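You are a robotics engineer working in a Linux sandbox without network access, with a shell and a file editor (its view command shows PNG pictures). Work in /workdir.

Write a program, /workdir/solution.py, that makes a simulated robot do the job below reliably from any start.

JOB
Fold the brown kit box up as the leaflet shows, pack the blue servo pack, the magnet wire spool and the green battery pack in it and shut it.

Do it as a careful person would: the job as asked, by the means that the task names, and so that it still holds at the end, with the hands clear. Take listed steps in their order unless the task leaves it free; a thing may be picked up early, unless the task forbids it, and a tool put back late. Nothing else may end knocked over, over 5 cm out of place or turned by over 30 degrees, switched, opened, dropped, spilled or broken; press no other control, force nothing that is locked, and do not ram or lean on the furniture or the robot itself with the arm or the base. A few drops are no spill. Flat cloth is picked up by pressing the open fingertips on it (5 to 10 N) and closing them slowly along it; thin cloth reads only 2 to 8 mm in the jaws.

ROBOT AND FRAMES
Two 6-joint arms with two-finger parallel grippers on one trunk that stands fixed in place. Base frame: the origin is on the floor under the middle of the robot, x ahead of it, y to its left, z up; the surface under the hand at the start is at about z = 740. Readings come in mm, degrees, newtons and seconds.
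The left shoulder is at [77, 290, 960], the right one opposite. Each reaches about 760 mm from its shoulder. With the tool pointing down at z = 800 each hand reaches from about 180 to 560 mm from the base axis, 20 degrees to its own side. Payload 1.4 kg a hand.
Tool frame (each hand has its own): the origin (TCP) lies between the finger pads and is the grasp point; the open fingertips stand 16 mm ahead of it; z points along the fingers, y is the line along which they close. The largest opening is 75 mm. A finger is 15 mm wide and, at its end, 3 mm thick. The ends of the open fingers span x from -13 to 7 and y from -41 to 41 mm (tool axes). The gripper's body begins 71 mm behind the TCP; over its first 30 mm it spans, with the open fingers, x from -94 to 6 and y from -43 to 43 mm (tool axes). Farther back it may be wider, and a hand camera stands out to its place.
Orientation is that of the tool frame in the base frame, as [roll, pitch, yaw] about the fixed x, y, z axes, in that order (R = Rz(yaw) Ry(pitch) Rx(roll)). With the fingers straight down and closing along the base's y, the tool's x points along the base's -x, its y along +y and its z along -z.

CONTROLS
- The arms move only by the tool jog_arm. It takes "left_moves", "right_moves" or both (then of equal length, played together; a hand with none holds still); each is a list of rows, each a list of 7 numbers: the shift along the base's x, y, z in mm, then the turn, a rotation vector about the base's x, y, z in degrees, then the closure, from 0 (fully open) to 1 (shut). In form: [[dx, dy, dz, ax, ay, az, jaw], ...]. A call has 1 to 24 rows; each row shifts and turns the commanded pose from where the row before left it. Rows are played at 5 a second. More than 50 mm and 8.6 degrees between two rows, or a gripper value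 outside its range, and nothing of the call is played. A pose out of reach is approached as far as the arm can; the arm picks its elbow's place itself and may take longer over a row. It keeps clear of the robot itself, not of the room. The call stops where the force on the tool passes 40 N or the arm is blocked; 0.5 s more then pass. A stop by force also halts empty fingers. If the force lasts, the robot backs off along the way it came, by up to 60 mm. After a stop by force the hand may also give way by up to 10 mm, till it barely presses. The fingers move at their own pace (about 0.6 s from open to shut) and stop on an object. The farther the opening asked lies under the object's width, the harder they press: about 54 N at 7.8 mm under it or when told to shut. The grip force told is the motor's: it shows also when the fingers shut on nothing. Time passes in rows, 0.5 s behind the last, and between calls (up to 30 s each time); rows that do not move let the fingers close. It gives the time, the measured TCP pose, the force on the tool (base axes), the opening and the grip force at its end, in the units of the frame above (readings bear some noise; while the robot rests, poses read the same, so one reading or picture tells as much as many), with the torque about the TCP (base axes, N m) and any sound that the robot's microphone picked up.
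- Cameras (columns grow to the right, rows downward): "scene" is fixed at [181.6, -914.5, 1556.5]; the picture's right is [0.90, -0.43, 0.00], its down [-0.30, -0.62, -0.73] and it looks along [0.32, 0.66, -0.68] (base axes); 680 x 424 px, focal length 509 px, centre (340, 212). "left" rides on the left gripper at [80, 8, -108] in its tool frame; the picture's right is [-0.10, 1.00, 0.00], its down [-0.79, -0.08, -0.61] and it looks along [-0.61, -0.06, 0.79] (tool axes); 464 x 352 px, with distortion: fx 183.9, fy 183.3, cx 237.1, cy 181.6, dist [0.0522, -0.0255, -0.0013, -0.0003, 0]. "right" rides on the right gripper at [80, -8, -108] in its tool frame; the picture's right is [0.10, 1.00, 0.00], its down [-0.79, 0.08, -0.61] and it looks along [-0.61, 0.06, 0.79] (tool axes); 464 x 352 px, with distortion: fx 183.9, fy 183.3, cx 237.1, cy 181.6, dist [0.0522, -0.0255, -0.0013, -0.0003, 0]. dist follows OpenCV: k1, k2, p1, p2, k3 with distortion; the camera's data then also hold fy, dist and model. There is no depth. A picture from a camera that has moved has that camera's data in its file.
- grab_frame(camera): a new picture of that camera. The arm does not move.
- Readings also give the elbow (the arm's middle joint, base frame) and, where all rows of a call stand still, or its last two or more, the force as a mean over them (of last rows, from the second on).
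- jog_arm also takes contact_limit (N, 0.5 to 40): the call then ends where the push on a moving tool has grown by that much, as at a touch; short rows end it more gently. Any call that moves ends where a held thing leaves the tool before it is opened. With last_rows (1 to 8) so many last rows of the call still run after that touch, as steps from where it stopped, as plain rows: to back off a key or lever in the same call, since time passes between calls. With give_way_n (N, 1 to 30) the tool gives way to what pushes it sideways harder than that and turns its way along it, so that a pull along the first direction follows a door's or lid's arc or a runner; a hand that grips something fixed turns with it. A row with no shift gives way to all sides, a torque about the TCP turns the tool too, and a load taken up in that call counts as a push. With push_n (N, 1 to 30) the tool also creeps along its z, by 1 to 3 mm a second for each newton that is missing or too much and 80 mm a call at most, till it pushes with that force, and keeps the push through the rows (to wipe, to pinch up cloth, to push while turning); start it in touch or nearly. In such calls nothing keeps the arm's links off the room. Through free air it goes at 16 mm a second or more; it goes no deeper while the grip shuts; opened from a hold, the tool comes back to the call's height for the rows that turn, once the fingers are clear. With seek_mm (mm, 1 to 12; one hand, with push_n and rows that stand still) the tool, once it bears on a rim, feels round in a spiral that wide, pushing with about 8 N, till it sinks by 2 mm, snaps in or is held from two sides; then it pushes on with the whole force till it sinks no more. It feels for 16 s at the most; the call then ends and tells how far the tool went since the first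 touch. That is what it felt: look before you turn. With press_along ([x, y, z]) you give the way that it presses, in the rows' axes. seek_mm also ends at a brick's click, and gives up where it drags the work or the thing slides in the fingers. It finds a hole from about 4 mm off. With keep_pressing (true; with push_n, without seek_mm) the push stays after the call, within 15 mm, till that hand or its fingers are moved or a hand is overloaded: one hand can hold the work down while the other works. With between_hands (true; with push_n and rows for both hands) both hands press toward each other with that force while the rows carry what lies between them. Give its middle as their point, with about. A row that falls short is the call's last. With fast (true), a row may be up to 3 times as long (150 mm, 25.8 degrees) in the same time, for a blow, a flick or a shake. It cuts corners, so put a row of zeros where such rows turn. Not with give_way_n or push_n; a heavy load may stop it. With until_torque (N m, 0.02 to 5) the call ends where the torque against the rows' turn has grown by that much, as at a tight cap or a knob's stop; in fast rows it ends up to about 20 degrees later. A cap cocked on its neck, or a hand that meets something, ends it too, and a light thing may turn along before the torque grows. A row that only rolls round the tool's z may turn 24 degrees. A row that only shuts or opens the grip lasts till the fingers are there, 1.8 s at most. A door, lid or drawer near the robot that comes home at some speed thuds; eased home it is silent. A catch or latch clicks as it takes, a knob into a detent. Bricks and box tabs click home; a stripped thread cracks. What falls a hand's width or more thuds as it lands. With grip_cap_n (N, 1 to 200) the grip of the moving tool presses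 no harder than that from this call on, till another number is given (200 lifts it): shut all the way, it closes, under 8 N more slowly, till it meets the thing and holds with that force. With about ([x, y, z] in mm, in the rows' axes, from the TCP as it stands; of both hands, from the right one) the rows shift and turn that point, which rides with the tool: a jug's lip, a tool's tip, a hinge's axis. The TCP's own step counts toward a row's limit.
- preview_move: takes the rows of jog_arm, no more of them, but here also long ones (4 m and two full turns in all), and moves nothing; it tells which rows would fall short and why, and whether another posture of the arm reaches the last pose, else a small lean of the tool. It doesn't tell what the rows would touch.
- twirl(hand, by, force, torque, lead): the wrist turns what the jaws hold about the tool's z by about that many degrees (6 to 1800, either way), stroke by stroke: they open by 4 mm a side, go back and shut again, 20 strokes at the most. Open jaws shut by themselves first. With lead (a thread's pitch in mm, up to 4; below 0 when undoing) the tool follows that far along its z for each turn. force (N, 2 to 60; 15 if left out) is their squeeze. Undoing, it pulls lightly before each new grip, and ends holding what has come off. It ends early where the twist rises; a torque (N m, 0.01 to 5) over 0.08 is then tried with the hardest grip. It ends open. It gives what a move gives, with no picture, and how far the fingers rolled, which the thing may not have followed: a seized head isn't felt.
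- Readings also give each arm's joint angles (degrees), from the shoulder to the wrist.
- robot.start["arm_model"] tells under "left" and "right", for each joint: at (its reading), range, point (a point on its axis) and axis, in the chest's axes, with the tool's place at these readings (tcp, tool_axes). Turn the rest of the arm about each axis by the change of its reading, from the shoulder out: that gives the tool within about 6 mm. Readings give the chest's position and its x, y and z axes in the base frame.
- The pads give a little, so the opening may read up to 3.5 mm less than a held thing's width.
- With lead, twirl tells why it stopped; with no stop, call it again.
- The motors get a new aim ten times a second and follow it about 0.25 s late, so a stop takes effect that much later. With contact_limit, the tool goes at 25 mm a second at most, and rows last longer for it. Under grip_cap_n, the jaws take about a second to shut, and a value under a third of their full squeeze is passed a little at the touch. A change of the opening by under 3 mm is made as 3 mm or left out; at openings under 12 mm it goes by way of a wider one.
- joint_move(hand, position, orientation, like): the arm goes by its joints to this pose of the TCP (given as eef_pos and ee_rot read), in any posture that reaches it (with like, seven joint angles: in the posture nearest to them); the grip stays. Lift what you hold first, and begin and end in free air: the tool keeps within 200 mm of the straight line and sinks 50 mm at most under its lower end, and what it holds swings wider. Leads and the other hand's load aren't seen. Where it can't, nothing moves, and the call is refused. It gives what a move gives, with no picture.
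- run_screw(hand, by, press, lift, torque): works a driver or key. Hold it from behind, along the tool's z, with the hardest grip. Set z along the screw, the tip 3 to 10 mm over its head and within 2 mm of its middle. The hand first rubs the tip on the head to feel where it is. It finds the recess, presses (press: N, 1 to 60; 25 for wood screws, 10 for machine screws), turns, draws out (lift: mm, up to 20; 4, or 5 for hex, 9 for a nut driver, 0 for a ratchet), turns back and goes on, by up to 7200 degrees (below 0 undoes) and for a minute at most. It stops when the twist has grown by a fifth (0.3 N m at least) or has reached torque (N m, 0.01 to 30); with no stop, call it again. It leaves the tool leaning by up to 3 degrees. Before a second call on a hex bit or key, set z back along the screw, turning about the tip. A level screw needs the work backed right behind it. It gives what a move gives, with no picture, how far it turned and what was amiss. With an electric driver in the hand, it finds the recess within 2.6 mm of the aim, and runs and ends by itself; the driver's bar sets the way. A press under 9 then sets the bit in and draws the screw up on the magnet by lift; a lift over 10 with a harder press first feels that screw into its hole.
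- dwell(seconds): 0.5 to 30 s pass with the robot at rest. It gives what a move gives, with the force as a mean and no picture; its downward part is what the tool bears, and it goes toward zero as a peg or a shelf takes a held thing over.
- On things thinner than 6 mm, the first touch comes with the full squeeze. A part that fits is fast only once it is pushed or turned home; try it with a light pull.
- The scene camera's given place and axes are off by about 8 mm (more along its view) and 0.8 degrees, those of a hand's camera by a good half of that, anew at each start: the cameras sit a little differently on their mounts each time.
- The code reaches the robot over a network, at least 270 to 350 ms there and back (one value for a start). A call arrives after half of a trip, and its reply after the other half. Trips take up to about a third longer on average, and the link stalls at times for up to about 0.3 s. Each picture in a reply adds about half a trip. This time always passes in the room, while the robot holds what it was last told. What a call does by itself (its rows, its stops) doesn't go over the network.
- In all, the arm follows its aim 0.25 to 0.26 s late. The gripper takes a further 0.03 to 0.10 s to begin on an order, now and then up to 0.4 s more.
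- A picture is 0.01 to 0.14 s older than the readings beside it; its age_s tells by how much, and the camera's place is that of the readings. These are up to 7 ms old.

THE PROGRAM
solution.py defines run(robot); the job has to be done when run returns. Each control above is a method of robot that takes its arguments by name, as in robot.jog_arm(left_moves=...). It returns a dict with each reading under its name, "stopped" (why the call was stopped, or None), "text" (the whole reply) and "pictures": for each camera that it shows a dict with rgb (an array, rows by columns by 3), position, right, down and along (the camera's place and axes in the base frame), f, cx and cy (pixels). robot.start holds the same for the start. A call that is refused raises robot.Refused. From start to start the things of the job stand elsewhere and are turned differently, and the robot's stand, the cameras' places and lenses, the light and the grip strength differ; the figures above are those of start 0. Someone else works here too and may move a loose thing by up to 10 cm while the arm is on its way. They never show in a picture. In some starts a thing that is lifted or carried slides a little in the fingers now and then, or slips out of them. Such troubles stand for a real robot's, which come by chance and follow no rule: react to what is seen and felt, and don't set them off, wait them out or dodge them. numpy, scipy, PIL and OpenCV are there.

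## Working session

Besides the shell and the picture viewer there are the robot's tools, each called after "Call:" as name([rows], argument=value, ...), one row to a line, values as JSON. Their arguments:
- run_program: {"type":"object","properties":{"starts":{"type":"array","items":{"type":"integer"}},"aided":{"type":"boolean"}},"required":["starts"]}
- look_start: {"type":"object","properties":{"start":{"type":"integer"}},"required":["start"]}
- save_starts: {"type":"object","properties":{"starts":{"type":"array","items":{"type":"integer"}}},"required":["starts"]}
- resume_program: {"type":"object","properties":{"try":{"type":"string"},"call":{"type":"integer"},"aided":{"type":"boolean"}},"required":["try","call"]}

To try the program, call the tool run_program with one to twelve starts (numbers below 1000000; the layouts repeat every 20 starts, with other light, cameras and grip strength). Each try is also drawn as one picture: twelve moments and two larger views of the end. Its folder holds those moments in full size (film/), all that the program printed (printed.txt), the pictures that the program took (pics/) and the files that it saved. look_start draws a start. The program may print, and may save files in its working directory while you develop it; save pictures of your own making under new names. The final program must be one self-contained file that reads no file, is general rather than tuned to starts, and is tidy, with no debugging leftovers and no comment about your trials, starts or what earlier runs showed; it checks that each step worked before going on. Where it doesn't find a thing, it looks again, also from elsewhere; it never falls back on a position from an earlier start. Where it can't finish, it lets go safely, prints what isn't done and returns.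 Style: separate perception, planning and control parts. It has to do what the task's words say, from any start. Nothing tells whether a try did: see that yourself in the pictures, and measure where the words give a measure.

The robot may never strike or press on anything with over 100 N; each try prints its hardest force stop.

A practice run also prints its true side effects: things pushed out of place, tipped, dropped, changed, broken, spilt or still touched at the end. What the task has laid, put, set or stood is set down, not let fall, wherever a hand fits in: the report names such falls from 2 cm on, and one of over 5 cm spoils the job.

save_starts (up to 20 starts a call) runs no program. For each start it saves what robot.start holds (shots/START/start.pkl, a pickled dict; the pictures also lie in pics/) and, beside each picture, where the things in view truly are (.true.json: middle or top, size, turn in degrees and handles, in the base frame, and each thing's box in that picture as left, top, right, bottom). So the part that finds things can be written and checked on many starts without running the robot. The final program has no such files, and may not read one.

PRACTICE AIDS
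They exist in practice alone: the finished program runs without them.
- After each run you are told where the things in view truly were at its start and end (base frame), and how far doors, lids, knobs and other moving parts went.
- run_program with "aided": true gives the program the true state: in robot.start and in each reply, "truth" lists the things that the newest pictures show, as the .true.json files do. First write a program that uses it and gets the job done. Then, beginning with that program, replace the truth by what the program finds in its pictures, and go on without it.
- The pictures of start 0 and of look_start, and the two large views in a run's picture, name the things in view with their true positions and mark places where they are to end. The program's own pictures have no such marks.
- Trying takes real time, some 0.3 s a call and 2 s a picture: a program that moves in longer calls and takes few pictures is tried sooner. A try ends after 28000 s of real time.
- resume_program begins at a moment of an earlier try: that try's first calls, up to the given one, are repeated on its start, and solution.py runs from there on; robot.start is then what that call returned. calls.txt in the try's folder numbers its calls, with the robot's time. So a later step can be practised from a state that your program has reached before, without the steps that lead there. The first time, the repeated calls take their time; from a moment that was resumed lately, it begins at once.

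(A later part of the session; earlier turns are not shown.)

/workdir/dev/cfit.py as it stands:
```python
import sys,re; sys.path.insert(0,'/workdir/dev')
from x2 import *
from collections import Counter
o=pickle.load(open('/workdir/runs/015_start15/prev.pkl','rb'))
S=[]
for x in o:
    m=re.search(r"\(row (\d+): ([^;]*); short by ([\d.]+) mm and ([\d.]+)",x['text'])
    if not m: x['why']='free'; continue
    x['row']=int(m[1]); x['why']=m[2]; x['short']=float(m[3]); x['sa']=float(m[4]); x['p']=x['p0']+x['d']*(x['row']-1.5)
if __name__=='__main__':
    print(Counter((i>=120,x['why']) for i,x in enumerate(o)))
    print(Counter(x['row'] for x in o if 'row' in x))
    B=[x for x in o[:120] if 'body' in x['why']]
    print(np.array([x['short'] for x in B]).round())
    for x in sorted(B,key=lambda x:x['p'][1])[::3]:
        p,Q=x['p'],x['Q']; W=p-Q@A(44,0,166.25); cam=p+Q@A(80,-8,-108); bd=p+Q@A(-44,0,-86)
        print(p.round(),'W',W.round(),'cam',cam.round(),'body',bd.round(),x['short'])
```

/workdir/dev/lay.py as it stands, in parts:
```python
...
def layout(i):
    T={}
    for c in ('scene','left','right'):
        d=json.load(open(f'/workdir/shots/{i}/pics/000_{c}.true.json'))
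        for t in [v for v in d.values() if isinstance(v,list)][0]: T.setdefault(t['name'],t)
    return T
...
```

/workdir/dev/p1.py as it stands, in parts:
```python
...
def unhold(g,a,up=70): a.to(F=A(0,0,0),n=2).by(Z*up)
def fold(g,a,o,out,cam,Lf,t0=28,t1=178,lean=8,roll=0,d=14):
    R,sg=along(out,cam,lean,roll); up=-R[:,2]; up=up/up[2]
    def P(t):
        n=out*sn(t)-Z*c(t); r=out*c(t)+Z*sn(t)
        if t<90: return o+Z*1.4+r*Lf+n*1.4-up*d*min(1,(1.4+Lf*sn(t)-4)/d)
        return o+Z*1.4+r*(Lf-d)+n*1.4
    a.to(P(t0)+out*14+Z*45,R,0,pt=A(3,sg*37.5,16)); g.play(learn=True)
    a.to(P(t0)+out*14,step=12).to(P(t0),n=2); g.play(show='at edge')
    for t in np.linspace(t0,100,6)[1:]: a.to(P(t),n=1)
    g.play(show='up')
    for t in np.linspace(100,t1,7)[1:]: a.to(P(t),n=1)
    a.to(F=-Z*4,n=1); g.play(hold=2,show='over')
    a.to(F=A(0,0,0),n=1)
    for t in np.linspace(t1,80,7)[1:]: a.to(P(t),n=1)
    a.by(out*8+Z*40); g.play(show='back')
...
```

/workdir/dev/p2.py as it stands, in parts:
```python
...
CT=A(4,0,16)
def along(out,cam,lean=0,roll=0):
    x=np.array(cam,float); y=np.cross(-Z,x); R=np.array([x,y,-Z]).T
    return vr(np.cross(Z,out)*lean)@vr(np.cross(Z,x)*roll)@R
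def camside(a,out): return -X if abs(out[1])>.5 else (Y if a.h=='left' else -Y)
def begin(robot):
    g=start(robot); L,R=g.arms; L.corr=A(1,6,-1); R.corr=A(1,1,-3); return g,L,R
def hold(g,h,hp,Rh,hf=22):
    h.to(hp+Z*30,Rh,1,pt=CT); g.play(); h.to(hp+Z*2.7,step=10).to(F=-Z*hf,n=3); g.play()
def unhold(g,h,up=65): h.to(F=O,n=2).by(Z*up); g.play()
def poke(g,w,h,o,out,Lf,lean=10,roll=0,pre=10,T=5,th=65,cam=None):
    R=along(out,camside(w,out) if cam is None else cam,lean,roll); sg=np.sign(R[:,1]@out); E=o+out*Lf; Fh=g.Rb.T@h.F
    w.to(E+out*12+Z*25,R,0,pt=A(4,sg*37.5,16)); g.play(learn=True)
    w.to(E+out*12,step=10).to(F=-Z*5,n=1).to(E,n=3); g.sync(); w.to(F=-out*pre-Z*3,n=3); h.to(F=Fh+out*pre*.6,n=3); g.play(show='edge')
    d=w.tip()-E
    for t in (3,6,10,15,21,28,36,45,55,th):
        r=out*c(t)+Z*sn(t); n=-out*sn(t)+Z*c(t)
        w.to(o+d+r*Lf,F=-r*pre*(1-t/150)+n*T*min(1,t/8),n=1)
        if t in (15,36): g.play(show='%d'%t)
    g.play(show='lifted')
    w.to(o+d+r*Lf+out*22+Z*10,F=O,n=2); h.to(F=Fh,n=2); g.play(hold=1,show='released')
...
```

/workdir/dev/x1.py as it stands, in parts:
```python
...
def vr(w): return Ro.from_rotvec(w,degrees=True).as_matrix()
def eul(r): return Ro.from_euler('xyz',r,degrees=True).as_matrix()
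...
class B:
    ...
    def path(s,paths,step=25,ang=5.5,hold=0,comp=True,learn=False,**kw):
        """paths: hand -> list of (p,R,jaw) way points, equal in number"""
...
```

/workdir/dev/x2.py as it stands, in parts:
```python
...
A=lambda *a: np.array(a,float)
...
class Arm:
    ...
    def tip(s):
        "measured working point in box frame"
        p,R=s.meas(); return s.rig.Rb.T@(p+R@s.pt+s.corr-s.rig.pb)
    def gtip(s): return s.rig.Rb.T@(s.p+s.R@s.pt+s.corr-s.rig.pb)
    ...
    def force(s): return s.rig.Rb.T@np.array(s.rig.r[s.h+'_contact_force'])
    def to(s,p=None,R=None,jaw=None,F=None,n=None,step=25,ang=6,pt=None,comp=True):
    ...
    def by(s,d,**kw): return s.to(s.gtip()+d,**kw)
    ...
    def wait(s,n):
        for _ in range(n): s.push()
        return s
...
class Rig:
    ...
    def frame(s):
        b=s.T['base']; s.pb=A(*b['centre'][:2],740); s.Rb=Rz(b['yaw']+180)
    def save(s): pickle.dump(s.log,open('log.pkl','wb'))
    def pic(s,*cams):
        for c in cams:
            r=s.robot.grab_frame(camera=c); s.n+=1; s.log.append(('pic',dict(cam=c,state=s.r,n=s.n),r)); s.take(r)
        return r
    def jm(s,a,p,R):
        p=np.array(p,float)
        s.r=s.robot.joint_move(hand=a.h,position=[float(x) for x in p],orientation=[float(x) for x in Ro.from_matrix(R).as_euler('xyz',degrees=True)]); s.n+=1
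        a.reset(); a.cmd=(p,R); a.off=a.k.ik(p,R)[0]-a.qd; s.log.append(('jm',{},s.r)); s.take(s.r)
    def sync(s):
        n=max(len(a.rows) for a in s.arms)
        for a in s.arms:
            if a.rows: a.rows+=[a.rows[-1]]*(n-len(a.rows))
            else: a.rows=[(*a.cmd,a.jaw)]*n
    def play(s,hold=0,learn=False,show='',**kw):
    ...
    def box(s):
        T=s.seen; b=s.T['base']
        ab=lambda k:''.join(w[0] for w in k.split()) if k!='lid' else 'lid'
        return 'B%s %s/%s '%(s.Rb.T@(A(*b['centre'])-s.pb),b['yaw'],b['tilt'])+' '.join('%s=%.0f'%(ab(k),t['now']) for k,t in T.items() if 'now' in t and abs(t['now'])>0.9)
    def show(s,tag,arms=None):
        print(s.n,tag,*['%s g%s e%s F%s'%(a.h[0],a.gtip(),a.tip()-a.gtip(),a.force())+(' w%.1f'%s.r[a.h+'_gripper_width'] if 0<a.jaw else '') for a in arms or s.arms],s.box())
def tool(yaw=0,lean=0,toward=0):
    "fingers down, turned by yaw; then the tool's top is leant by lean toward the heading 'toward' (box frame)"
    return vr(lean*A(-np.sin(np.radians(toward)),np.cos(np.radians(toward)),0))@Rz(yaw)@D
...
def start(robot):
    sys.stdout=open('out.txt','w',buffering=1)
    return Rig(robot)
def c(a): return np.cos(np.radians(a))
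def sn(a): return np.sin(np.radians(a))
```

```bash
cd /workdir && python - <<'E'
s=open('dev/p2.py').read()
i=s.index('def poke('); j=s.index('def trial(')
s=s[:i]+'''def rad(out,t): return out*c(t)+Z*sn(t)
def nor(out,t): return -out*sn(t)+Z*c(t)
def swing(g,w,P,out,t0,t1,N,T,dt=10,Tmax=11,tag='',h=None,Fh=None):
    ts=np.arange(t0-10,t1+25.); pts=np.array([P(t) for t in ts]); t=t0
    for k in range(int((t1-t0)/dt*2+5)):
        tg=min(t+dt,t1+2); m=t+.6*(tg-t); F=-rad(out,m)*N(m)+nor(out,m)*T
        w.to(P(tg),F=F,n=2)
        if h: h.to(F=Fh-.6*F*[1,1,0],n=2)
        g.play()
        d=np.linalg.norm(pts-w.tip(),axis=1); t_=ts[d.argmin()]
        print('  ',tag,'%.0f->%.0f T%.1f off%.1f'%(tg,t_,T,d.min()),w.force(),g.box())
        if d.min()>14: return t
        T=float(np.clip(T+np.clip((tg-t_-2)*.25,-1.5,1.5),1,Tmax)); t=t_
        if t>=t1-2: break
    return t
def poke(g,w,h,o,out,Lf,lean=10,roll=0,pre=11,T=4,th=40,cam=None):
    R=along(out,camside(w,out) if cam is None else cam,lean,roll); sg=np.sign(R[:,1]@out); E=o+out*Lf; Fh=g.Rb.T@h.F
    w.to(E+out*12+Z*25,R,0,pt=A(4,sg*37.5,16)); g.play(learn=True)
    w.to(E+out*12,step=10).to(F=-Z*5,n=1).to(E,n=3); g.sync(); w.to(F=-out*pre-Z*3,n=3); h.to(F=Fh+out*pre*.6,n=3); g.play(show='edge')
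    d=w.tip()-E; P=lambda t:o+d+rad(out,t)*Lf
    t=swing(g,w,P,out,0,th,lambda t:pre,T,9,tag='poke',h=h,Fh=Fh)
    w.to(P(t)+out*4,F=O,n=2); h.to(F=Fh,n=2); w.to(P(t*.5)+out*18+Z*5,n=2); g.play(show='released')
def over(g,w,h,o,out,Lf,R,t0=15,t1=172,T=4.5,dd=11):
    E=o+out*(Lf+3); Fh=g.Rb.T@h.F
    def P(t):
        e=o+Z*1.4+rad(out,t)*Lf-nor(out,t)*1.4
        return e+out*3-Z*dd if t<90 else e-rad(out,t)*dd+out*3*sn(t)
    w.to(E+out*10+Z*40,R,1,pt=CT,n=4).to(E+out*10+Z*2,n=3).to(P(t0),n=2); g.play(show='under')
    t=swing(g,w,P,out,t0,t1,lambda t:6*max(0,1-t/80),T,16,tag='over',h=h,Fh=Fh)
    for t in np.linspace(t,80,7)[1:]: w.to(P(t),F=O,n=1)
    h.to(F=Fh,n=3)
    w.by(out*10+Z*45); g.play(show='back')
'''
open('dev/p2.py','w').write(s)
E
cat > solution.py <<'E'
import sys; sys.path.insert(0,'/workdir/dev')
from p2 import *
def run(robot):
    g,L,R=begin(robot)
    try:
        g.jm(L,[400,200,920],Rz(-60)@D); g.jm(R,[330,-160,900],Rz(60)@D)
        g.pic('scene'); g.frame()
        L.to(A(120,20,90),along(X,Y,0,20),pt=CT); g.play(); g.pic('left')
        hold(g,R,A(-45,0,0),along(-X,-Y,30,10))
        poke(g,L,R,A(84,10,0),X,49.5,10,22)
        over(g,L,R,A(84,10,0),X,49.5,along(X,Y,12,20)); unhold(g,R); g.pic('left'); g.frame(); g.show('far')
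        R.to(A(-120,-20,60),along(-X,-Y,5,15)); g.play(); g.pic('right')
        hold(g,L,A(45,10,0),along(X,Y,26,22))
        poke(g,R,L,A(-84,-10,0),-X,49.5,8,15)
        over(g,R,L,A(-84,-10,0),-X,49.5,along(-X,-Y,0,15)); unhold(g,L); g.pic('left','scene'); g.frame(); g.show('near')
    except SystemExit: pass
    finally: g.save()
E
cat dev/cfit2.py
```

```text
from cfit import *
from scipy.optimize import least_squares
# tool-frame balls: x,y,z,r,jaw-coupled(0/1), mirrored in y(0/1), cam-side y sign
P0=np.array([[-3,3,8,9],[-14,8,-28,18],[-22,14,-60,26],[-20,24,-88,26],[-70,24,-88,26],[-44,0,-125,38],[-44,0,-166,38],[82,8,-115,30],[35,4,-135,22]],float)
def balls(P,rl,h,p,Q,jaw):
    w=37.5*(1-jaw); C=[];r=[]
    for i,(x,y,z,rr) in enumerate(P):
        if i<5:
            for s in (1,-1): C.append([x,s*(y+w*(i<3)),z]); r.append(rr)
        else: C.append([x,y*(1 if h=='left' else -1),z]); r.append(rr)
    C=p+np.array(C)@Q.T
    return C,r
def links(h,p,Q):
    k=Kin(h); q=k.ik(p,Q)[0]; Z=Rz(k.s*q[0]); a=Ry(q[1]); b=Ry(q[1]+q[2]); cc=Ry(q[1]+q[2]+q[3])
    E=k.o+Z@(A(20,0,0)+a@[0,0,264]); J4=E+Z@b@[-60,0,245]; W=J4+Z@cc@[0,0,74]
    return np.array([(W+J4)/2,J4,J4+Z@b@[0,0,-60],J4+Z@b@[0,0,-120],J4+Z@b@[0,0,-180]])
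Dt=[]
for x in o:
    if 'row' in x and x['row']>2 and ('body' in x['why'] or 'other' in x['why']) and x['sa']<1:
        u=x['d']/np.linalg.norm(x['d']); p=x['p0']+x['d']*(x['row']-1)-u*x['short']
        Dt.append((x,p,links(x['h'],p,x['Q']),links('left',*x['other'])))
def res(v,det=False):
    P=v[:36].reshape(9,4); rl=v[36:39]; X0,Z0,Z1,mg=v[39:43]; out=[]; who=[]
    RL=[rl[0],rl[1],rl[2],rl[2],rl[2]]
    for x,p,l1,l2 in Dt:
        C,r=balls(P,rl,x['h'],p,x['Q'],x['jaw']); C=np.vstack([C,l1]); r=np.r_[r,RL]
        if 'body' in x['why']:
            dx=C[:,0]-X0; dz=np.maximum(C[:,2]-Z1,Z0-C[:,2]); d=np.hypot(np.maximum(dx,0),np.maximum(dz,0))+np.minimum(np.maximum(dx,dz),0)-r
        else:
            C2,r2=balls(P,rl,'left',*x['other'],x['ojaw']); C2=np.vstack([C2,l2]); r2=np.r_[r2,RL]
            d=(np.linalg.norm(C[:,None]-C2[None],axis=2)-r[:,None]-r2[None]-mg).min(1)
        out.append(d.min()); who.append(d.argmin())
    if det: return np.array(out),who
    return np.r_[out,(v-v0)*0.25]
v0=np.r_[P0.ravel(),36,38,35,160,790,865,8]
s=least_squares(res,v0,loss='soft_l1',f_scale=4,max_nfev=25)
print(s.x[:36].reshape(9,4).round(),s.x[36:].round())
r,who=res(s.x,True); b=np.array(['body' in d[0]['why'] for d in Dt])
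print(r[b].std(),np.percentile(r[b],[0,5,50,95,100]),r[~b].std(),np.percentile(r[~b],[0,5,50,95,100]),Counter(np.array(who)[b].tolist()),Counter(np.array(who)[~b].tolist()))Traceback (most recent call last):
  File "<stdin>", line 2, in <module>
ValueError: substring not found
```

Call:
run_program(starts=[15], aided=true)

```text
start 15: the program crashed; ended at 23 s after 13 calls; force stops 0; side effects: kit box is still touched; picture: runs/022_start15/film.png
truly, at the start (base frame, mm): brown kit box middle [370.0, 62.0, 741.0], turned -179.0 degrees; blue servo pack middle [599.0, 108.0, 752.0], turned 80.0 degrees; brown kit box inside top [370.0, 60.0, 743.0], turned -179.0 degrees; magnet wire spool middle [598.0, -19.0, 751.0], turned 16.0 degrees; green battery pack middle [564.0, -115.0, 751.0], turned -117.0 degrees; brown kit box right lid wing middle [276.0, -137.0, 741.0], turned to 0.0 degrees (shut 90.0, open 0.0); brown kit box right front ear middle [259.0, 160.0, 741.0], turned to -0.0 degrees (shut 90.0, open 0.0); brown kit box front wall middle [368.0, 161.0, 741.0], turned to -0.0 degrees (shut 90.0, open 0.0); brown kit box lid middle [374.0, -132.0, 741.0], turned to 0.0 degrees (shut 90.0, open 0.0); brown kit box wall top middle [367.0, 189.0, 741.0], turned to -0.0 degrees (shut 90.0, open 0.0); brown kit box right side middle [261.0, 59.0, 741.0], turned to -0.0 degrees (shut 90.0, open 0.0); brown kit box right back ear middle [264.0, -39.0, 741.0], turned to 0.0 degrees (shut 90.0, open 0.0); brown kit box inner wall middle [367.0, 216.0, 741.0], turned to 0.0 degrees (shut 90.0, open 0.0); brown kit box back wall middle [372.0, -38.0, 741.0], turned to -0.0 degrees (shut 90.0, open 0.0); brown kit box lid flap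 middle [376.0, -221.0, 741.0], turned to 0.0 degrees (shut 90.0, open 0.0); brown kit box left lid wing middle [472.0, -133.0, 741.0], turned to 0.0 degrees (shut 90.0, open 0.0)
truly, at the end (base frame, mm): brown kit box middle [370.0, 61.0, 741.0], turned -179.0 degrees; blue servo pack middle [599.0, 108.0, 752.0], turned 80.0 degrees; brown kit box inside top [370.0, 60.0, 743.0], turned -179.0 degrees; magnet wire spool middle [598.0, -19.0, 751.0], turned 16.0 degrees; green battery pack middle [564.0, -115.0, 751.0], turned -117.0 degrees; brown kit box right side middle [262.0, 59.0, 741.0], turned to 0.1 degrees (shut 90.0, open 0.0); brown kit box left side middle [478.0, 64.0, 747.0], turned to 13.7 degrees (shut 90.0, open 0.0); brown kit box right back ear middle [264.0, -40.0, 742.0], turned to 0.1 degrees (shut 90.0, open 0.0); brown kit box right front ear middle [260.0, 160.0, 742.0], turned to 0.0 degrees (shut 90.0, open 0.0); brown kit box back wall middle [372.0, -38.0, 741.0], turned to 0.1 degrees (shut 90.0, open 0.0); brown kit box front wall middle [368.0, 161.0, 742.0], turned to 0.0 degrees (shut 90.0, open 0.0); brown kit box left front ear middle [476.0, 164.0, 747.0], turned to -0.0 degrees (shut 90.0, open 0.0); brown kit box left back ear middle [480.0, -35.0, 747.0], turned to 0.0 degrees (shut 90.0, open 0.0); brown kit box wall top middle [368.0, 189.0, 742.0], turned to -0.0 degrees (shut 90.0, open 0.0); brown kit box inner wall middle [367.0, 216.0, 742.0], turned to -0.0 degrees (shut 90.0, open 0.0); brown kit box right lid wing middle [276.0, -137.0, 742.0], turned to 0.0 degrees (shut 90.0, open 0.0)
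truly, parts that move: brown kit box right lid wing turns from 90 (shut) to 0 (open) degrees: 0 at the start, 0 to 0 on the way, 0 at the end; brown kit box right front ear turns from 90 (shut) to 0 (open) degrees: -0 at the start, -0 to -0 on the way, 0 at the end; brown kit box front wall turns from 90 (shut) to 0 (open) degrees: -0 at the start, -0 to -0 on the way, 0 at the end; brown kit box lid turns from 90 (shut) to 0 (open) degrees: 0 at the start, 0 to 0 on the way, 0 at the end; brown kit box wall top turns from 90 (shut) to 0 (open) degrees: -0 at the start, -0 to -0 on the way, -0 at the end; brown kit box right side turns from 90 (shut) to 0 (open) degrees: -0 at the start, -0 to 0.1 on the way, 0.1 at the end; brown kit box right back ear turns from 90 (shut) to 0 (open) degrees: 0 at the start, 0 to 0.1 on the way, 0.1 at the end; brown kit box inner wall turns from 90 (shut) to 0 (open) degrees: 0 at the start, 0 to 0 on the way, -0 at the end
Traceback (most recent call last):
  File "solution.py", line 11, in run
    over(g,L,R,A(84,10,0),X,49.5,along(X,Y,12,20)); unhold(g,R); g.pic('left'); g.frame(); g.show('far')
    ~~~~^^^^^^^^^^^^^^^^^^^^^^^^^^^^^^^^^^^^^^^^^^
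  File "/workdir/dev/p2.py", line 25, in over
    E=o+out*(Lf+3)
      ~^~~~~~~~~~~
TypeError: unsupported operand type(s) for +: 'Arm' and 'float'
```

```bash
cd /workdir && ./o
```

```text
9 edge l g[133.5  10.    0. ] e[-5.9 -1.5  0.7] F[11.7 -0.6  4. ] r g[-45.   -0.    2.7] e[-3.2 -3.8 -3.2] F[-10.1   0.4  26.3] w0.0 B[-0. -1.  1.] -179.0/0 
10 15 l g[125.9   8.5  13.5] e[ 1.1 -0.4 -4.5] F[11.5  0.3 -2.6] B[-0. -1.  1.] -179.0/0 ls=8
11 36 l g[118.1   8.5  29.8] e[ 4.8 -0.1 -6.6] F[13.9 -1.7 -1.4] B[-0. -1.  1.] -179.0/0 ls=26
12 lifted l g[99.   8.5 45.6] e[-50.2   7.4 -18.9] F[ 0.9 -0.7 -1. ] B[-0. -1.  1.] -179.0/0 ls=14
13 released l g[121.    8.5  55.6] e[ 5.  -5.6  5.1] F[-4.2  2.2  1.4] r g[-45.   -0.    2.7] e[-5.7 -5.5 -4.6] F[-4.3 -0.6 27.6] w0.0 B[-0. -1.  1.] -179.0/0 ls=14
```

```bash
cd /workdir && python - <<'E'
s=open('dev/p2.py').read()
i=s.index('def poke(')
s=s[:i]+'''def rad(out,t): return out*c(t)+Z*sn(t)
def nor(out,t): return -out*sn(t)+Z*c(t)
def swing(g,w,P,out,t0,t1,N,T,dt=10,Tmax=11,tag='',h=None,Fh=None):
    ts=np.arange(t0-10,t1+25.); pts=np.array([P(t) for t in ts]); t=t0
    for k in range(int((t1-t0)/dt*2+5)):
        tg=min(t+dt,t1+2); m=t+.6*(tg-t); F=-rad(out,m)*N(m)+nor(out,m)*T
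        w.to(P(tg),F=F,n=2)
        if h: h.to(F=Fh-.6*F*[1,1,0],n=2)
        g.play()
        d=np.linalg.norm(pts-w.tip(),axis=1); t_=ts[d.argmin()]
        print('  ',tag,'%.0f->%.0f T%.1f off%.1f'%(tg,t_,T,d.min()),w.force(),g.box())
        if d.min()>14: return t
        T=float(np.clip(T+np.clip((tg-t_-2)*.25,-1.5,1.5),1,Tmax)); t=t_
        if t>=t1-2: break
    return t
def poke(g,w,h,o,out,Lf,lean=10,roll=0,pre=11,T=4,th=40,cam=None):
    R=along(out,camside(w,out) if cam is None else cam,lean,roll); sg=np.sign(R[:,1]@out); E=o+out*Lf; Fh=g.Rb.T@h.F
    w.to(E+out*12+Z*25,R,0,pt=A(4,sg*37.5,16)); g.play(learn=True)
    w.to(E+out*12,step=10).to(F=-Z*5,n=1).to(E,n=3); g.sync(); w.to(F=-out*pre-Z*3,n=3); h.to(F=Fh+out*pre*.6,n=3); g.play(show='edge')
    d=w.tip()-E; P=lambda t:o+d+rad(out,t)*Lf
    t=swing(g,w,P,out,0,th,lambda t:pre,T,9,tag='poke',h=h,Fh=Fh)
    w.to(P(t)+out*4,F=O,n=2); h.to(F=Fh,n=2); w.to(P(t*.5)+out*18+Z*5,n=2); g.play(show='released')
def over(g,w,h,o,out,Lf,R,t0=15,t1=172,T=4.5,dd=11):
    E=o+out*(Lf+3); Fh=g.Rb.T@h.F
    def P(t):
        e=o+Z*1.4+rad(out,t)*Lf-nor(out,t)*1.4
        return e+out*3-Z*dd if t<90 else e-rad(out,t)*dd+out*3*sn(t)
    w.to(E+out*10+Z*40,R,1,pt=CT,n=4).to(E+out*10+Z*2,n=3).to(P(t0),n=2); g.play(show='under')
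    t=swing(g,w,P,out,t0,t1,lambda t:6*max(0,1-t/80),T,16,tag='over',h=h,Fh=Fh)
    for t in np.linspace(t,80,7)[1:]: w.to(P(t),F=O,n=1)
    h.to(F=Fh,n=3)
    w.by(out*10+Z*45); g.play(show='back')
'''
open('dev/p2.py','w').write(s)
E
cat > dev/dry.py <<'E'
"""dry run of solution.py on an ideal fake robot: catches exceptions and unreachable poses"""
import sys,pickle,runpy,os,numpy as np
sys.path.insert(0,'/workdir/dev')
from x1 import *
class Fake:
    class Refused(Exception): pass
    def __init__(s,i):
        s.start=pickle.load(open(f'/workdir/shots/{i}/start.pkl','rb')); s.r={k:v for k,v in s.start.items()}
        from lay import layout
        s.r['truth']=s.start['truth']=list(layout(i).values()); s.r['stopped']=None
        s.r={k:v for k,v in s.r.items() if k!='arm_model'}
    def jog_arm(s,left_moves=None,right_moves=None,**kw):
        for h,m in (('left',left_moves),('right',right_moves)):
            for row in m or []:
                s.r[h+'_eef_pos']=list(np.add(s.r[h+'_eef_pos'],row[:3])); s.r[h+'_ee_rot']=list(Ro.from_matrix(vr(row[3:6])@eul(s.r[h+'_ee_rot'])).as_euler('xyz',degrees=True)); s.r[h+'_gripper_width']=75*(1-row[6])
        return dict(s.r)
    def joint_move(s,hand,position,orientation): s.r[hand+'_eef_pos']=position; s.r[hand+'_ee_rot']=orientation; return dict(s.r)
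    def grab_frame(s,camera): return dict(s.r)
    def dwell(s,seconds): return dict(s.r)
os.makedirs('/tmp/dry',exist_ok=True); os.chdir('/tmp/dry'); so=sys.stdout
runpy.run_path('/workdir/solution.py')['run'](Fake(15)); sys.stdout=so
L=open('out.txt').read().splitlines(); print(len(L),'lines'); print('\n'.join([l for l in L if 'UNREACH' in l][:8]))
E
python dev/dry.py
```

```text
22 lines
UNREACH left [515.3  68.6 781. ] [ 23.4  81.4  13.8  87.1  66.9 -64. ]
UNREACH left [515.3  68.6 743. ] [ 23.4  85.6  13.8  83.   66.9 -64. ]
UNREACH left [504.   68.4 742.9] [ 23.6  85.5  13.8  82.9  66.9 -63.7]
```

```bash
cd /workdir && python - <<'E'
s=open('dev/p2.py').read()
s=s.replace("tag='',h=None,Fh=None):","tag='',h=None,Fh=None,R=lambda t:None):").replace("w.to(P(tg),F=F,n=2)","w.to(P(tg),R(tg),F=F,n=2)")
s=s.replace("def over(g,w,h,o,out,Lf,R,t0=15,t1=172,T=4.5,dd=11):\n","def over(g,w,h,o,out,Lf,l0,l1,roll,t0=15,t1=172,T=4.5,dd=11):\n    R=lambda t:along(out,camside(w,out),l0+(l1-l0)*np.clip((t-30)/100,0,1),roll)\n")
s=s.replace("w.to(E+out*10+Z*40,R,1","w.to(E+out*10+Z*40,R(0),1").replace("tag='over',h=h,Fh=Fh)","tag='over',h=h,Fh=Fh,R=R)").replace("w.to(P(t),F=O,n=1)\n    h.to","w.to(P(t),R(t*.6),F=O,n=1)\n    h.to")
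open('dev/p2.py','w').write(s)
s=open('solution.py').read()
s=s.replace("along(X,Y,12,20)","4,16,22").replace("along(-X,-Y,0,15)); unhold","0,12,15); unhold")
open('solution.py','w').write(s)
E
python dev/dry.py
```

```text
14 lines
```

Call:
run_program(starts=[15], aided=true)

```text
start 15: the program ran to its end; ended at 79 s after 52 calls; force stops 0; side effects: kit box is still touched; kit box right side is still touched; kit box left side is still touched; picture: runs/023_start15/film.png
truly, at the start (base frame, mm): brown kit box middle [370.0, 62.0, 741.0], turned -179.0 degrees; blue servo pack middle [599.0, 108.0, 752.0], turned 80.0 degrees; brown kit box inside top [370.0, 60.0, 743.0], turned -179.0 degrees; magnet wire spool middle [598.0, -19.0, 751.0], turned 16.0 degrees; green battery pack middle [564.0, -115.0, 751.0], turned -117.0 degrees; brown kit box right lid wing middle [276.0, -137.0, 741.0], turned to 0.0 degrees (shut 90.0, open 0.0); brown kit box right front ear middle [259.0, 160.0, 741.0], turned to -0.0 degrees (shut 90.0, open 0.0); brown kit box front wall middle [368.0, 161.0, 741.0], turned to -0.0 degrees (shut 90.0, open 0.0); brown kit box lid middle [374.0, -132.0, 741.0], turned to 0.0 degrees (shut 90.0, open 0.0); brown kit box wall top middle [367.0, 189.0, 741.0], turned to -0.0 degrees (shut 90.0, open 0.0); brown kit box right side middle [261.0, 59.0, 741.0], turned to -0.0 degrees (shut 90.0, open 0.0); brown kit box right back ear middle [264.0, -39.0, 741.0], turned to 0.0 degrees (shut 90.0, open 0.0); brown kit box inner wall middle [367.0, 216.0, 741.0], turned to 0.0 degrees (shut 90.0, open 0.0); brown kit box back wall middle [372.0, -38.0, 741.0], turned to -0.0 degrees (shut 90.0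, open 0.0); brown kit box lid flap middle [376.0, -221.0, 741.0], turned to 0.0 degrees (shut 90.0, open 0.0); brown kit box left lid wing middle [472.0, -133.0, 741.0], turned to 0.0 degrees (shut 90.0, open 0.0)
truly, at the end (base frame, mm): brown kit box middle [371.0, 62.0, 741.0], turned -179.0 degrees; blue servo pack middle [599.0, 108.0, 752.0], turned 80.0 degrees; brown kit box inside top [371.0, 60.0, 743.0], turned -179.0 degrees; magnet wire spool middle [598.0, -19.0, 751.0], turned 16.0 degrees; green battery pack middle [564.0, -115.0, 751.0], turned -117.0 degrees; brown kit box right side middle [262.0, 60.0, 742.0], turned to 0.1 degrees (shut 90.0, open 0.0); brown kit box left side middle [458.0, 63.0, 766.0], turned to 82.3 degrees (shut 90.0, open 0.0); brown kit box right back ear middle [264.0, -39.0, 742.0], turned to 0.1 degrees (shut 90.0, open 0.0); brown kit box front wall middle [369.0, 161.0, 742.0], turned to 0.0 degrees (shut 90.0, open 0.0); brown kit box left front ear middle [475.0, 157.0, 763.0], turned to -38.9 degrees (shut 90.0, open 0.0); brown kit box left back ear middle [477.0, -29.0, 763.0], turned to -39.6 degrees (shut 90.0, open 0.0); brown kit box back wall middle [373.0, -38.0, 741.0], turned to 0.1 degrees (shut 90.0, open 0.0); brown kit box right front ear middle [260.0, 160.0, 742.0], turned to 0.0 degrees (shut 90.0, open 0.0); brown kit box wall top middle [368.0, 189.0, 742.0], turned to -0.0 degrees (shut 90.0, open 0.0); brown kit box inner wall middle [368.0, 216.0, 742.0], turned to -0.0 degrees (shut 90.0, open 0.0); brown kit box right lid wing middle [276.0, -137.0, 742.0], turned to 0.0 degrees (shut 90.0, open 0.0)
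truly, parts that move: brown kit box right lid wing turns from 90 (shut) to 0 (open) degrees: 0 at the start, 0 to 0 on the way, 0 at the end; brown kit box right front ear turns from 90 (shut) to 0 (open) degrees: -0 at the start, -0 to -0 on the way, 0 at the end; brown kit box front wall turns from 90 (shut) to 0 (open) degrees: -0 at the start, -0 to -0 on the way, 0 at the end; brown kit box lid turns from 90 (shut) to 0 (open) degrees: 0 at the start, 0 to 0 on the way, 0 at the end; brown kit box wall top turns from 90 (shut) to 0 (open) degrees: -0 at the start, -0 to -0 on the way, -0 at the end; brown kit box right side turns from 90 (shut) to 0 (open) degrees: -0 at the start, -0 to 0.1 on the way, 0.1 at the end; brown kit box right back ear turns from 90 (shut) to 0 (open) degrees: 0 at the start, 0 to 0.1 on the way, 0.1 at the end; brown kit box inner wall turns from 90 (shut) to 0 (open) degrees: 0 at the start, 0 to 0 on the way, -0 at the end
```

```bash
cd /workdir && ./o
```

```text
9 edge l g[133.5  10.    0. ] e[-6.5 -1.4  0.9] F[11.8 -0.3  4.7] r g[-45.   -0.    2.7] e[-3.4 -3.8 -3.1] F[-9.8 -0.4 25.5] w0.0 B[-0. -1.  1.] -179.0/0 
   poke 9->6 T4.0 off0.6 [13.9 -0.5 -2.3] B[-0. -1.  1.] -179.0/0 ls=4
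   poke 15->8 T4.2 off0.4 [14.5 -1.4 -3.2] B[-0. -1.  1.] -179.0/0 ls=7
   poke 17->12 T5.5 off0.4 [15.2 -1.  -4.2] B[-0. -1.  1.] -179.0/0 ls=10
   poke 21->14 T6.2 off0.5 [14.3  0.8 -2.5] B[-0. -1.  1.] -179.0/0 ls=13
   poke 23->16 T7.5 off0.6 [14.5  1.  -3.2] B[-0. -1.  1.] -179.0/0 ls=15
   poke 25->25 T8.8 off0.7 [11.2  1.2 -2. ] B[-0. -1.  1.] -179.0/0 ls=23
   poke 34->34 T8.2 off0.5 [14.9  0.1 -0.1] B[-0. -1.  1.] -179.0/0 ls=33
   poke 42->47 T7.8 off0.7 [14.   0.5  3.5] B[-0. -1.  1.] -179.0/0 ls=47
18 released l g[140.9   8.6  25.7] e[-2.9 -2.8  0.1] F[-7.5  2.7  0.3] r g[-45.   -0.    2.7] e[-5.9 -6.2 -4.9] F[-3.8  0.8 25.5] w0.0 B[-0. -1.  1.] -179.0/0 ls=19
19 under l g[135.2  10.    1.9] e[ 5.3 -1.7  0.7] F[ 6.8 -1.8  0. ] w0.0 B[-0. -1.  1.] -179.0/0 ls=19
   over 31->32 T4.5 off4.3 [ 8.6 -1.7 -1.1] B[-0. -1.  1.] -179.0/0 ls=34
   over 48->44 T3.8 off4.3 [ 2.8  1.  -2.8] B[-0. -1.  1.] -179.0/0 ls=44
   over 60->55 T4.2 off4.7 [10.  -2.2 -2.1] B[-0. -1.  1.] -179.0/0 ls=54
   over 71->72 T5.0 off4.8 [ 9.4 -2.4 -1.2] B[-0. -1.  1.] -179.0/0 ls=69
   over 88->94 T4.2 off3.9 [ 8.7 -1.7 -0.8] B[-0. -1.  1.] -179.0/0 ls=88
   over 110->97 T2.8 off4.0 [ 9.8 -2.7 -0.6] B[-0. -1.  1.] -179.0/0 ls=90
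   over 113->103 T4.2 off4.5 [ 7.6 -1.1  0.3] B[-0. -1.  1.] -179.0/0 ls=96
   over 119->125 T5.8 off2.6 [ 5.3 -0.2  0.7] B[-0. -1.  1.] -179.0/0 ls=119
   over 141->139 T4.2 off1.2 [ 8.7 -0.7  3.6] B[-0. -1.  1.] -179.0/0 ls=135 lfe=-2 lbe=-2
   over 155->140 T4.2 off1.3 [ 8.3 -0.1  6.8] B[-0. -1.  1.] -179.0/0 ls=137 lfe=-5 lbe=-5
   over 156->143 T5.8 off1.2 [4.2 1.6 6.9] B[-0. -1.  1.] -179.0/0 ls=139 lfe=-10 lbe=-10
   over 159->145 T7.2 off1.2 [6.8 0.9 8.9] B[-0. -1.  1.] -179.0/0 ls=141 lfe=-12 lbe=-12
   over 161->147 T8.8 off1.2 [7.  0.4 9.9] B[-0. -1.  1.] -179.0/0 ls=142 lfe=-16 lbe=-16
   over 163->149 T10.2 off1.3 [ 7.   0.7 12.6] B[-0. -1.  1.] -179.0/0 ls=144 lfe=-21 lbe=-21
   over 165->152 T11.0 off1.6 [ 5.4  0.9 13. ] B[-0. -1.  1.] -179.0/0 ls=146 lfe=-27 lbe=-27
   over 168->152 T11.0 off1.5 [ 3.5  2.1 13.1] B[-0. -1.  1.] -179.0/0 ls=147 lfe=-28 lbe=-28
   over 168->152 T11.0 off1.5 [ 3.9  2.6 13.2] B[-0. -1.  1.] -179.0/0 ls=147 lfe=-29 lbe=-29
   over 168->153 T11.0 off1.5 [ 3.8  3.  13.2] B[-0. -1.  1.] -179.0/0 ls=147 lfe=-30 lbe=-30
   over 169->153 T11.0 off1.8 [ 4.5  0.9 15.2] B[-0. -1.  1.] -179.0/0 ls=148 lfe=-33 lbe=-33
   over 169->155 T11.0 off1.6 [ 3.1  0.9 13.9] B[-0. -1.  1.] -179.0/0 ls=150 lfe=-39 lbe=-39
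   over 171->158 T11.0 off2.0 [ 1.9  2.1 14.8] B[-0. -1.  1.] -179.0/0 ls=153 lfe=-50 lbe=-50
   over 174->164 T11.0 off2.4 [ 1.1  2.6 16.5] B[-0. -1.  1.] -179.0/0 ls=160 lfe=-73 lbe=-73
   over 174->164 T11.0 off2.7 [ 0.7  2.6 15.9] B[-0. -1.  1.] -179.0/0 ls=160 lfe=-75 lbe=-75
   over 174->164 T11.0 off2.7 [-0.2  2.2 15.9] B[-0. -1.  1.] -179.0/0 ls=160 lfe=-75 lbe=-75
44 back l g[107.   10.   83.9] e[ 7.2 -6.4  6.8] F[-1.2 -0.1 -1.3] w0.0 r g[-45.   -0.    2.7] e[-5.7 -6.3 -4.7] F[-3.8 -0.1 25.5] w0.0 B[-0. -1.  1.] -179.0/0 ls=94 lfe=-40 lbe=-40
46 far l g[107.   11.   83.9] e[ 1.7 -3.1  6.8] F[-3.9  1.4 -1.9] w0.0 r g[-45.    1.   67.7] e[1.9 3.1 4.8] F[ 0.4  0.3 -2.2] w0.0 B[0. 0. 1.] -179.0/0 ls=94 lfe=-40 lbe=-40
52 NOTE [('left hand out of reach, approached as far as the arm can', 'row 10 (row 10: the arm would meet the other arm; short by 7.0 mm and 2.0 degrees)'), ('right hand out of reach, approached as far as the arm can', 'row 10 (row 10: the arm would meet the other arm; short by 16.0 mm and 3.0 degrees)')]
52 abort l g[45.  10.   2.7] e[-11.5   0.4  -4.9] F[ 3.9 -0.6 24.2] w0.0 r g[-133.5  -10.     0. ] e[ 6.9 -8.1  1.4] F[-7.1 -2.9  3.5] B[1. 1. 1.] -179.0/0 ls=82 lfe=-39 lbe=-40
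```

```bash
cd /workdir && ls runs/023_start15/film runs/023_start15/pics; python - <<'E'
import cv2,glob,numpy as np
f=sorted(glob.glob('runs/023_start15/film/*.png'))
ims=[cv2.imread(p) for p in f]; print([i.shape for i in ims])
o=[cv2.resize(ims[k][40:320,90:400],None,fx=2.2,fy=2.2,interpolation=cv2.INTER_CUBIC) for k in (2,7)]
cv2.imwrite('view/a.png',np.hstack(o))
E
cat dev/cfit.py | head -40
```

```text
runs/023_start15/film:
00_0s.png
01_3s.png
02_16s.png
03_22s.png
04_27s.png
05_38s.png
06_43s.png
07_53s.png
08_58s.png
09_65s.png
10_76s.png
11_79s.png

runs/023_start15/pics:
000_left.json
000_left.png
000_right.json
000_right.png
000_scene.json
000_scene.png
003_scene.json
003_scene.png
005_left.json
005_left.png
057_left.json
057_left.png
059_right.json
059_right.png
[(400, 640, 3), (400, 640, 3), (400, 640, 3), (400, 640, 3), (400, 640, 3), (400, 640, 3), (400, 640, 3), (400, 640, 3), (400, 640, 3), (400, 640, 3), (400, 640, 3), (400, 640, 3)]
import sys,re; sys.path.insert(0,'/workdir/dev')
from x2 import *
from collections import Counter
o=pickle.load(open('/workdir/runs/015_start15/prev.pkl','rb'))
S=[]
for x in o:
    m=re.search(r"\(row (\d+): ([^;]*); short by ([\d.]+) mm and ([\d.]+)",x['text'])
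    if not m: x['why']='free'; continue
    x['row']=int(m[1]); x['why']=m[2]; x['short']=float(m[3]); x['sa']=float(m[4]); x['p']=x['p0']+x['d']*(x['row']-1.5)
if __name__=='__main__':
    print(Counter((i>=120,x['why']) for i,x in enumerate(o)))
    print(Counter(x['row'] for x in o if 'row' in x))
    B=[x for x in o[:120] if 'body' in x['why']]
    print(np.array([x['short'] for x in B]).round())
    for x in sorted(B,key=lambda x:x['p'][1])[::3]:
        p,Q=x['p'],x['Q']; W=p-Q@A(44,0,166.25); cam=p+Q@A(80,-8,-108); bd=p+Q@A(-44,0,-86)
        print(p.round(),'W',W.round(),'cam',cam.round(),'body',bd.round(),x['short'])
```

View /workdir/view/a.png

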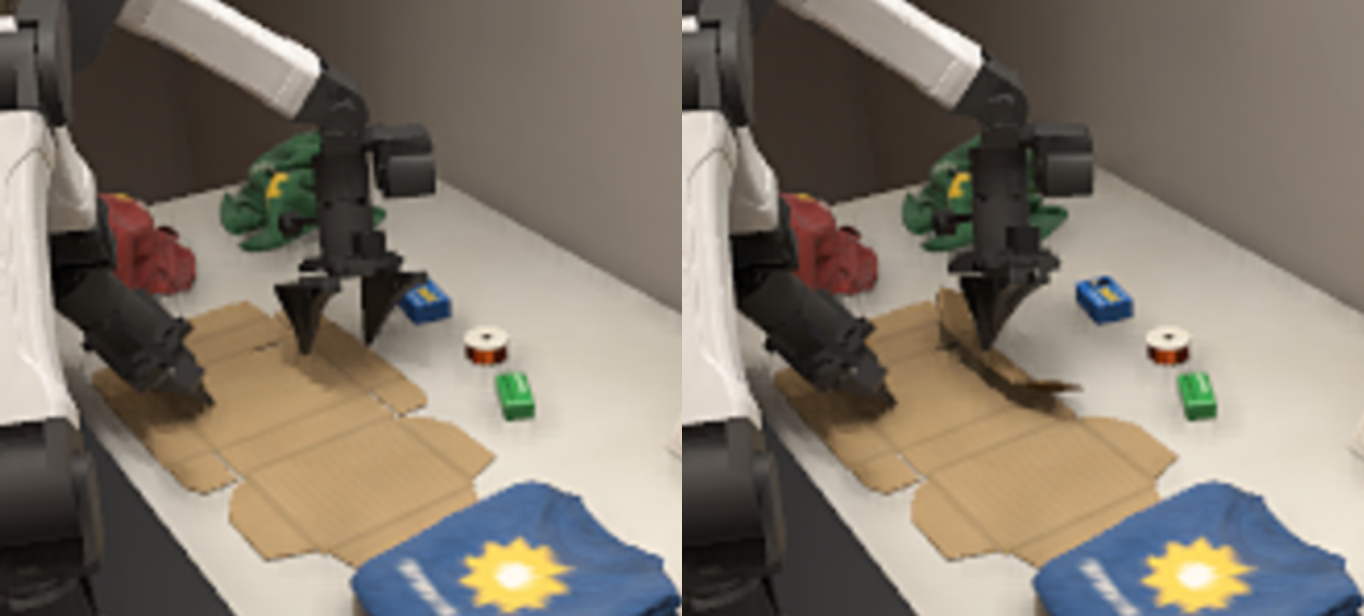

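```bash
cd /workdir/dev && time python cfit2.py; python - <<'E'
from cfit import *
print(Counter((i>=120,x['why'],x['jaw'],x.get('ojaw')) for i,x in enumerate(o)))
print(o[130].keys())
E
```

```text
[[  12.    1.    9.   17.]
 [   3.   26.  -54.   19.]
 [ -26.   31.  -56.   16.]
 [  -3.   53.  -92.   19.]
 [ -86.   58.  -74.   24.]
 [ -40.   -5. -129.   20.]
 [ -53.    7. -189.   73.]
 [  90.   10. -128.   25.]
 [  29.  -23. -121.   20.]] [ 36.  73.  35. 147. 788. 864. -19.]
4.737711212602538 [-21.5  -4.2   0.    7.5  22. ] 8.71240800306455 [-25.3 -14.2  -0.1  17.1  30.8] Counter({2: 24, 8: 22, 12: 20, 3: 17, 0: 13, 1: 11, 4: 5, 6: 2, 13: 2, 11: 1}) Counter({11: 59, 8: 39, 6: 20, 15: 18, 9: 12, 12: 10, 4: 7, 2: 6, 5: 5, 13: 4, 10: 1, 7: 1})
Counter({(False, "the arm would meet the robot's body", 0.0, 0.0): 117, (True, 'the arm would meet the other arm', 1, 1): 48, (True, 'the arm would meet the other arm', 1, 0): 47, (True, 'the arm would meet the other arm', 0, 1): 45, (True, 'the arm would meet the other arm', 0, 0): 42, (True, 'free', 0, 0): 6, (True, 'free', 0, 1): 3, (False, 'free', 0.0, 0.0): 2, (False, 'joint 6 at its end (1 is at the shoulder)', 0.0, 0.0): 1, (True, "the arm would meet the robot's body", 1, 0): 1, (True, "the arm can't take that pose from this posture", 0, 1): 1, (True, "the arm would meet the robot's body", 1, 1): 1, (True, "the arm can't take that pose from this posture", 0, 0): 1, (True, 'joint 4 at its end (1 is at the shoulder)', 0, 0): 1, (True, "the arm can't take that pose from this posture", 1, 0): 1, (True, 'free', 1, 0): 1, (True, "the arm would meet the robot's body", 0, 1): 1, (True, 'free', 1, 1): 1})
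dict_keys(['h', 'p0', 'Q', 'd', 'jaw', 'text', 'other', 'ojaw', 'dt', 'row', 'why', 'short', 'sa', 'p'])
real	0m21.729s
user	0m22.614s
sys	0m0.222s
```

```bash
cd /workdir && python - <<'E'
s=open('dev/p2.py').read()
i=s.index('def fold(') if 'def fold(' in s else s.index('def hold(')
s=s[:i]+'''def hold(g,h,hp,Rh,hf=24,jaw=1):
    h.to(hp+Z*(65 if h.gtip()[2]>60 else 30),Rh,jaw,pt=CT); g.play(); h.to(hp+Z*25).to(hp+Z*2.7,step=10).to(F=-Z*hf,n=3); g.play()
def unhold(g,h,up=70): h.to(F=O,n=2).by(Z*up); g.play()
def rad(out,t): return out*c(t)+Z*sn(t)
def nor(out,t): return -out*sn(t)+Z*c(t)
def swing(g,w,P,out,t0,t1,N,T,dt=10,Tmax=11,tag='',h=None,R=lambda t:None,hff=.25,gain=.25):
    ts=np.arange(t0-10,t1+25.); pts=np.array([P(t) for t in ts]); t=t0; Fh=-Z*abs(h.F[2]) if h else 0; log=[]
    for k in range(int((t1-t0)/dt*1.6+5)):
        tg=min(t+dt,t1+3); m=t+.6*(tg-t); F=-rad(out,m)*N(m)+nor(out,m)*T
        w.to(P(tg),R(tg),F=F,n=2)
        if h: h.to(F=Fh-hff*F*[1,1,0],n=2)
        g.play()
        d=np.linalg.norm(pts-w.tip(),axis=1); t_=ts[d.argmin()]
        log.append('%.0f/T%.0f/o%.0f'%(t_,T,d.min()))
        if d.min()>16: break
        T=float(np.clip(T+np.clip((tg-t_-2)*gain,-1.5,1.5),1,Tmax)); t=t_
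        if t>=t1-2: break
    print('  ',tag,*log,w.force(),g.box())
    return t
GAP=36
def poke(g,w,h,o,out,Lf,lean=12,roll=0,pre=10,T=5.5,th=38,cam=None,dt=9):
    R=along(out,camside(w,out) if cam is None else cam,lean,roll); sg=np.sign(R[:,1]@out); E=o+out*Lf; Fh=g.Rb.T@h.F
    w.to(E+out*12+Z*25,R,1-GAP/75,pt=A(4,sg*GAP/2,16)); g.play(learn=True)
    w.to(E+out*12,step=10).to(F=-Z*5,n=1).to(E,n=3); g.sync(); w.to(F=-out*pre-Z*3,n=3); h.to(F=Fh+out*pre*.25,n=3); g.play(show='edge')
    d=w.tip()-E; P=lambda t:o+d+rad(out,t)*Lf
    t=swing(g,w,P,out,0,th,lambda t:pre,T,dt,tag='poke',h=h)
    w.to(P(t)+out*4,F=O,n=2); h.to(F=Fh,n=2); w.to(P(t*.5)+out*18+Z*5,n=2); g.play(show='released')
def over(g,w,h,o,out,Lf,t0=15,t1=172,T=4.5,dd=11,dwell=0):
    E=o+out*Lf; Fh=g.Rb.T@h.F
    def P(t):
        e=o+Z*1.4+rad(out,t)*Lf-nor(out,t)*1.4
        return e-rad(out,max(t,102))*dd
    w.to(E+out*12+Z*2,n=2).to(P(t0),n=2); g.play()
    t=swing(g,w,P,out,t0,t1,lambda t:6*max(0,1-t/80),T,18,tag='over',h=h,gain=.15)
    if dwell: w.wait(dwell*5); g.play(show='held')
    for t in np.linspace(t,70,7)[1:]: w.to(P(t),F=O,n=1)
    h.to(F=Fh,n=3)
    w.by(out*5+Z*45); g.play(show='back')
def ear(g,a,su,sv,R,t1=150,r=38,z=44,rd=11):
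    o=A(su*92,sv*71.2,z); V=A(0,sv,0); I=A(-su,0,0)
    n=lambda t:I*c(t)-V*sn(t)
    P=lambda t:o+r*(V*c(t)+I*sn(t))-rd*n(t)
    a.to(P(-25)+Z*45,R,1,pt=A(-5,0,-4)); g.play(learn=True)
    a.to(P(-25),step=15)
    for t in np.linspace(-25,90,8)[1:]: a.to(P(t),F=n(t)*2*(t>0),n=1)
    g.play(show='ear 90')
    for t in np.linspace(90,t1,6)[1:]: a.to(P(t),F=n(t)*2.5,n=1)
    g.play(hold=2,show='ear over')
    for t in np.linspace(t1,55,6)[1:]: a.to(P(t),F=O,n=1)
    a.by(Z*50); g.play(show='ear back')
def roll(g,w,h,u=0,gap=44):
    R=along(Y,-X,15); sg=-np.sign(R[:,1]@Y); o=A(u,74.5,1.4); top=A(u,71.2,52); Fh=g.Rb.T@h.F
    def P(t):
        if t<90: return o+rad(Y,t)*101.5-Z*12+Y*(5+3*sn(t))
        return top+rad(Y,t)*38-nor(Y,t)*3+Y*8*max(0,1-(t-90)/40)
    w.to(A(u,192,60),R,1-gap/75,pt=A(4,sg*gap/2,16)).to(A(u,190,20)).to(P(20)); g.play(show='under')
    swing(g,w,P,Y,20,90,lambda t:3*max(0,1-t/80),3,12,tag='wall',h=h,gain=.3); g.pic('left')
    t=swing(g,w,P,Y,90,195,lambda t:0,6,18,tag='roll',h=h,gain=.15,Tmax=13); g.pic('left')
    g.show('rolled')
    for ph,ln in ((120,12),(135,9),(150,6),(165,3),(180,0)):
        p=top+rad(Y,90+ph)*(38-(ph-105)*.12)-nor(Y,90+ph)*4.7; gp=76-p[1]
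        w.to(A(u,76,p[2]-gp*sn(ln)),along(Y,-X,ln),1-gp/75,F=-Z*7*sn(ph),pt=A(4,-sg*gp/2,16),n=2); g.play(show='pinch %d'%ph)
    w.to(jaw=1).wait(4); g.play(show='shut'); g.pic('left')
    w.to(jaw=.6).wait(4); g.play(show='open'); w.by(Z*60); g.play(show='away')
'''
open('dev/p2.py','w').write(s)
E
cat > solution.py <<'E'
import sys; sys.path.insert(0,'/workdir/dev')
from p2 import *
def run(robot):
    g,L,R=begin(robot)
    try:
        g.jm(L,[400,200,920],Rz(-60)@D); g.jm(R,[330,-160,900],Rz(60)@D)
        g.pic('scene'); g.frame()
        L.to(A(120,20,90),along(X,Y,0,20),pt=CT); g.play(); g.pic('left')
        hold(g,R,A(-45,0,0),along(-X,-Y,28,10))
        poke(g,L,R,A(84,10,0),X,49.5,11,25)
        over(g,L,R,A(84,10,0),X,49.5,t1=139,dwell=15); unhold(g,R); g.pic('left'); g.frame(); g.show('far')
        R.to(A(-120,-20,60),along(-X,-Y,5,15)); g.play(); g.pic('right')
        hold(g,L,A(45,10,0),along(X,Y,22,22))
        poke(g,R,L,A(-84,-10,0),-X,49.5,11,15)
        over(g,R,L,A(-84,-10,0),-X,49.5,t1=139); unhold(g,L); g.pic('left','scene'); g.frame(); g.show('near')
        R.to(A(0,-150,90),tool(0)); g.play(); hold(g,R,A(0,-150,0),tool(0),jaw=0)
        ear(g,L,1,1,along(X,Y,0,8)); ear(g,L,-1,1,along(X,Y,0,8)); L.to(A(0,150,90),tool(0),pt=CT); g.play(); g.pic('left'); unhold(g,R,90)
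        hold(g,L,A(0,150,0),tool(0),jaw=0); g.pic('right')
        ear(g,R,1,-1,along(X,-Y,0,12)); ear(g,R,-1,-1,along(X,-Y,0,8)); unhold(g,L); g.pic('right','scene'); g.frame(); g.show('ears')
    except SystemExit: pass
    finally: g.save()
E
python dev/dry.py
```

```text
26 lines
```

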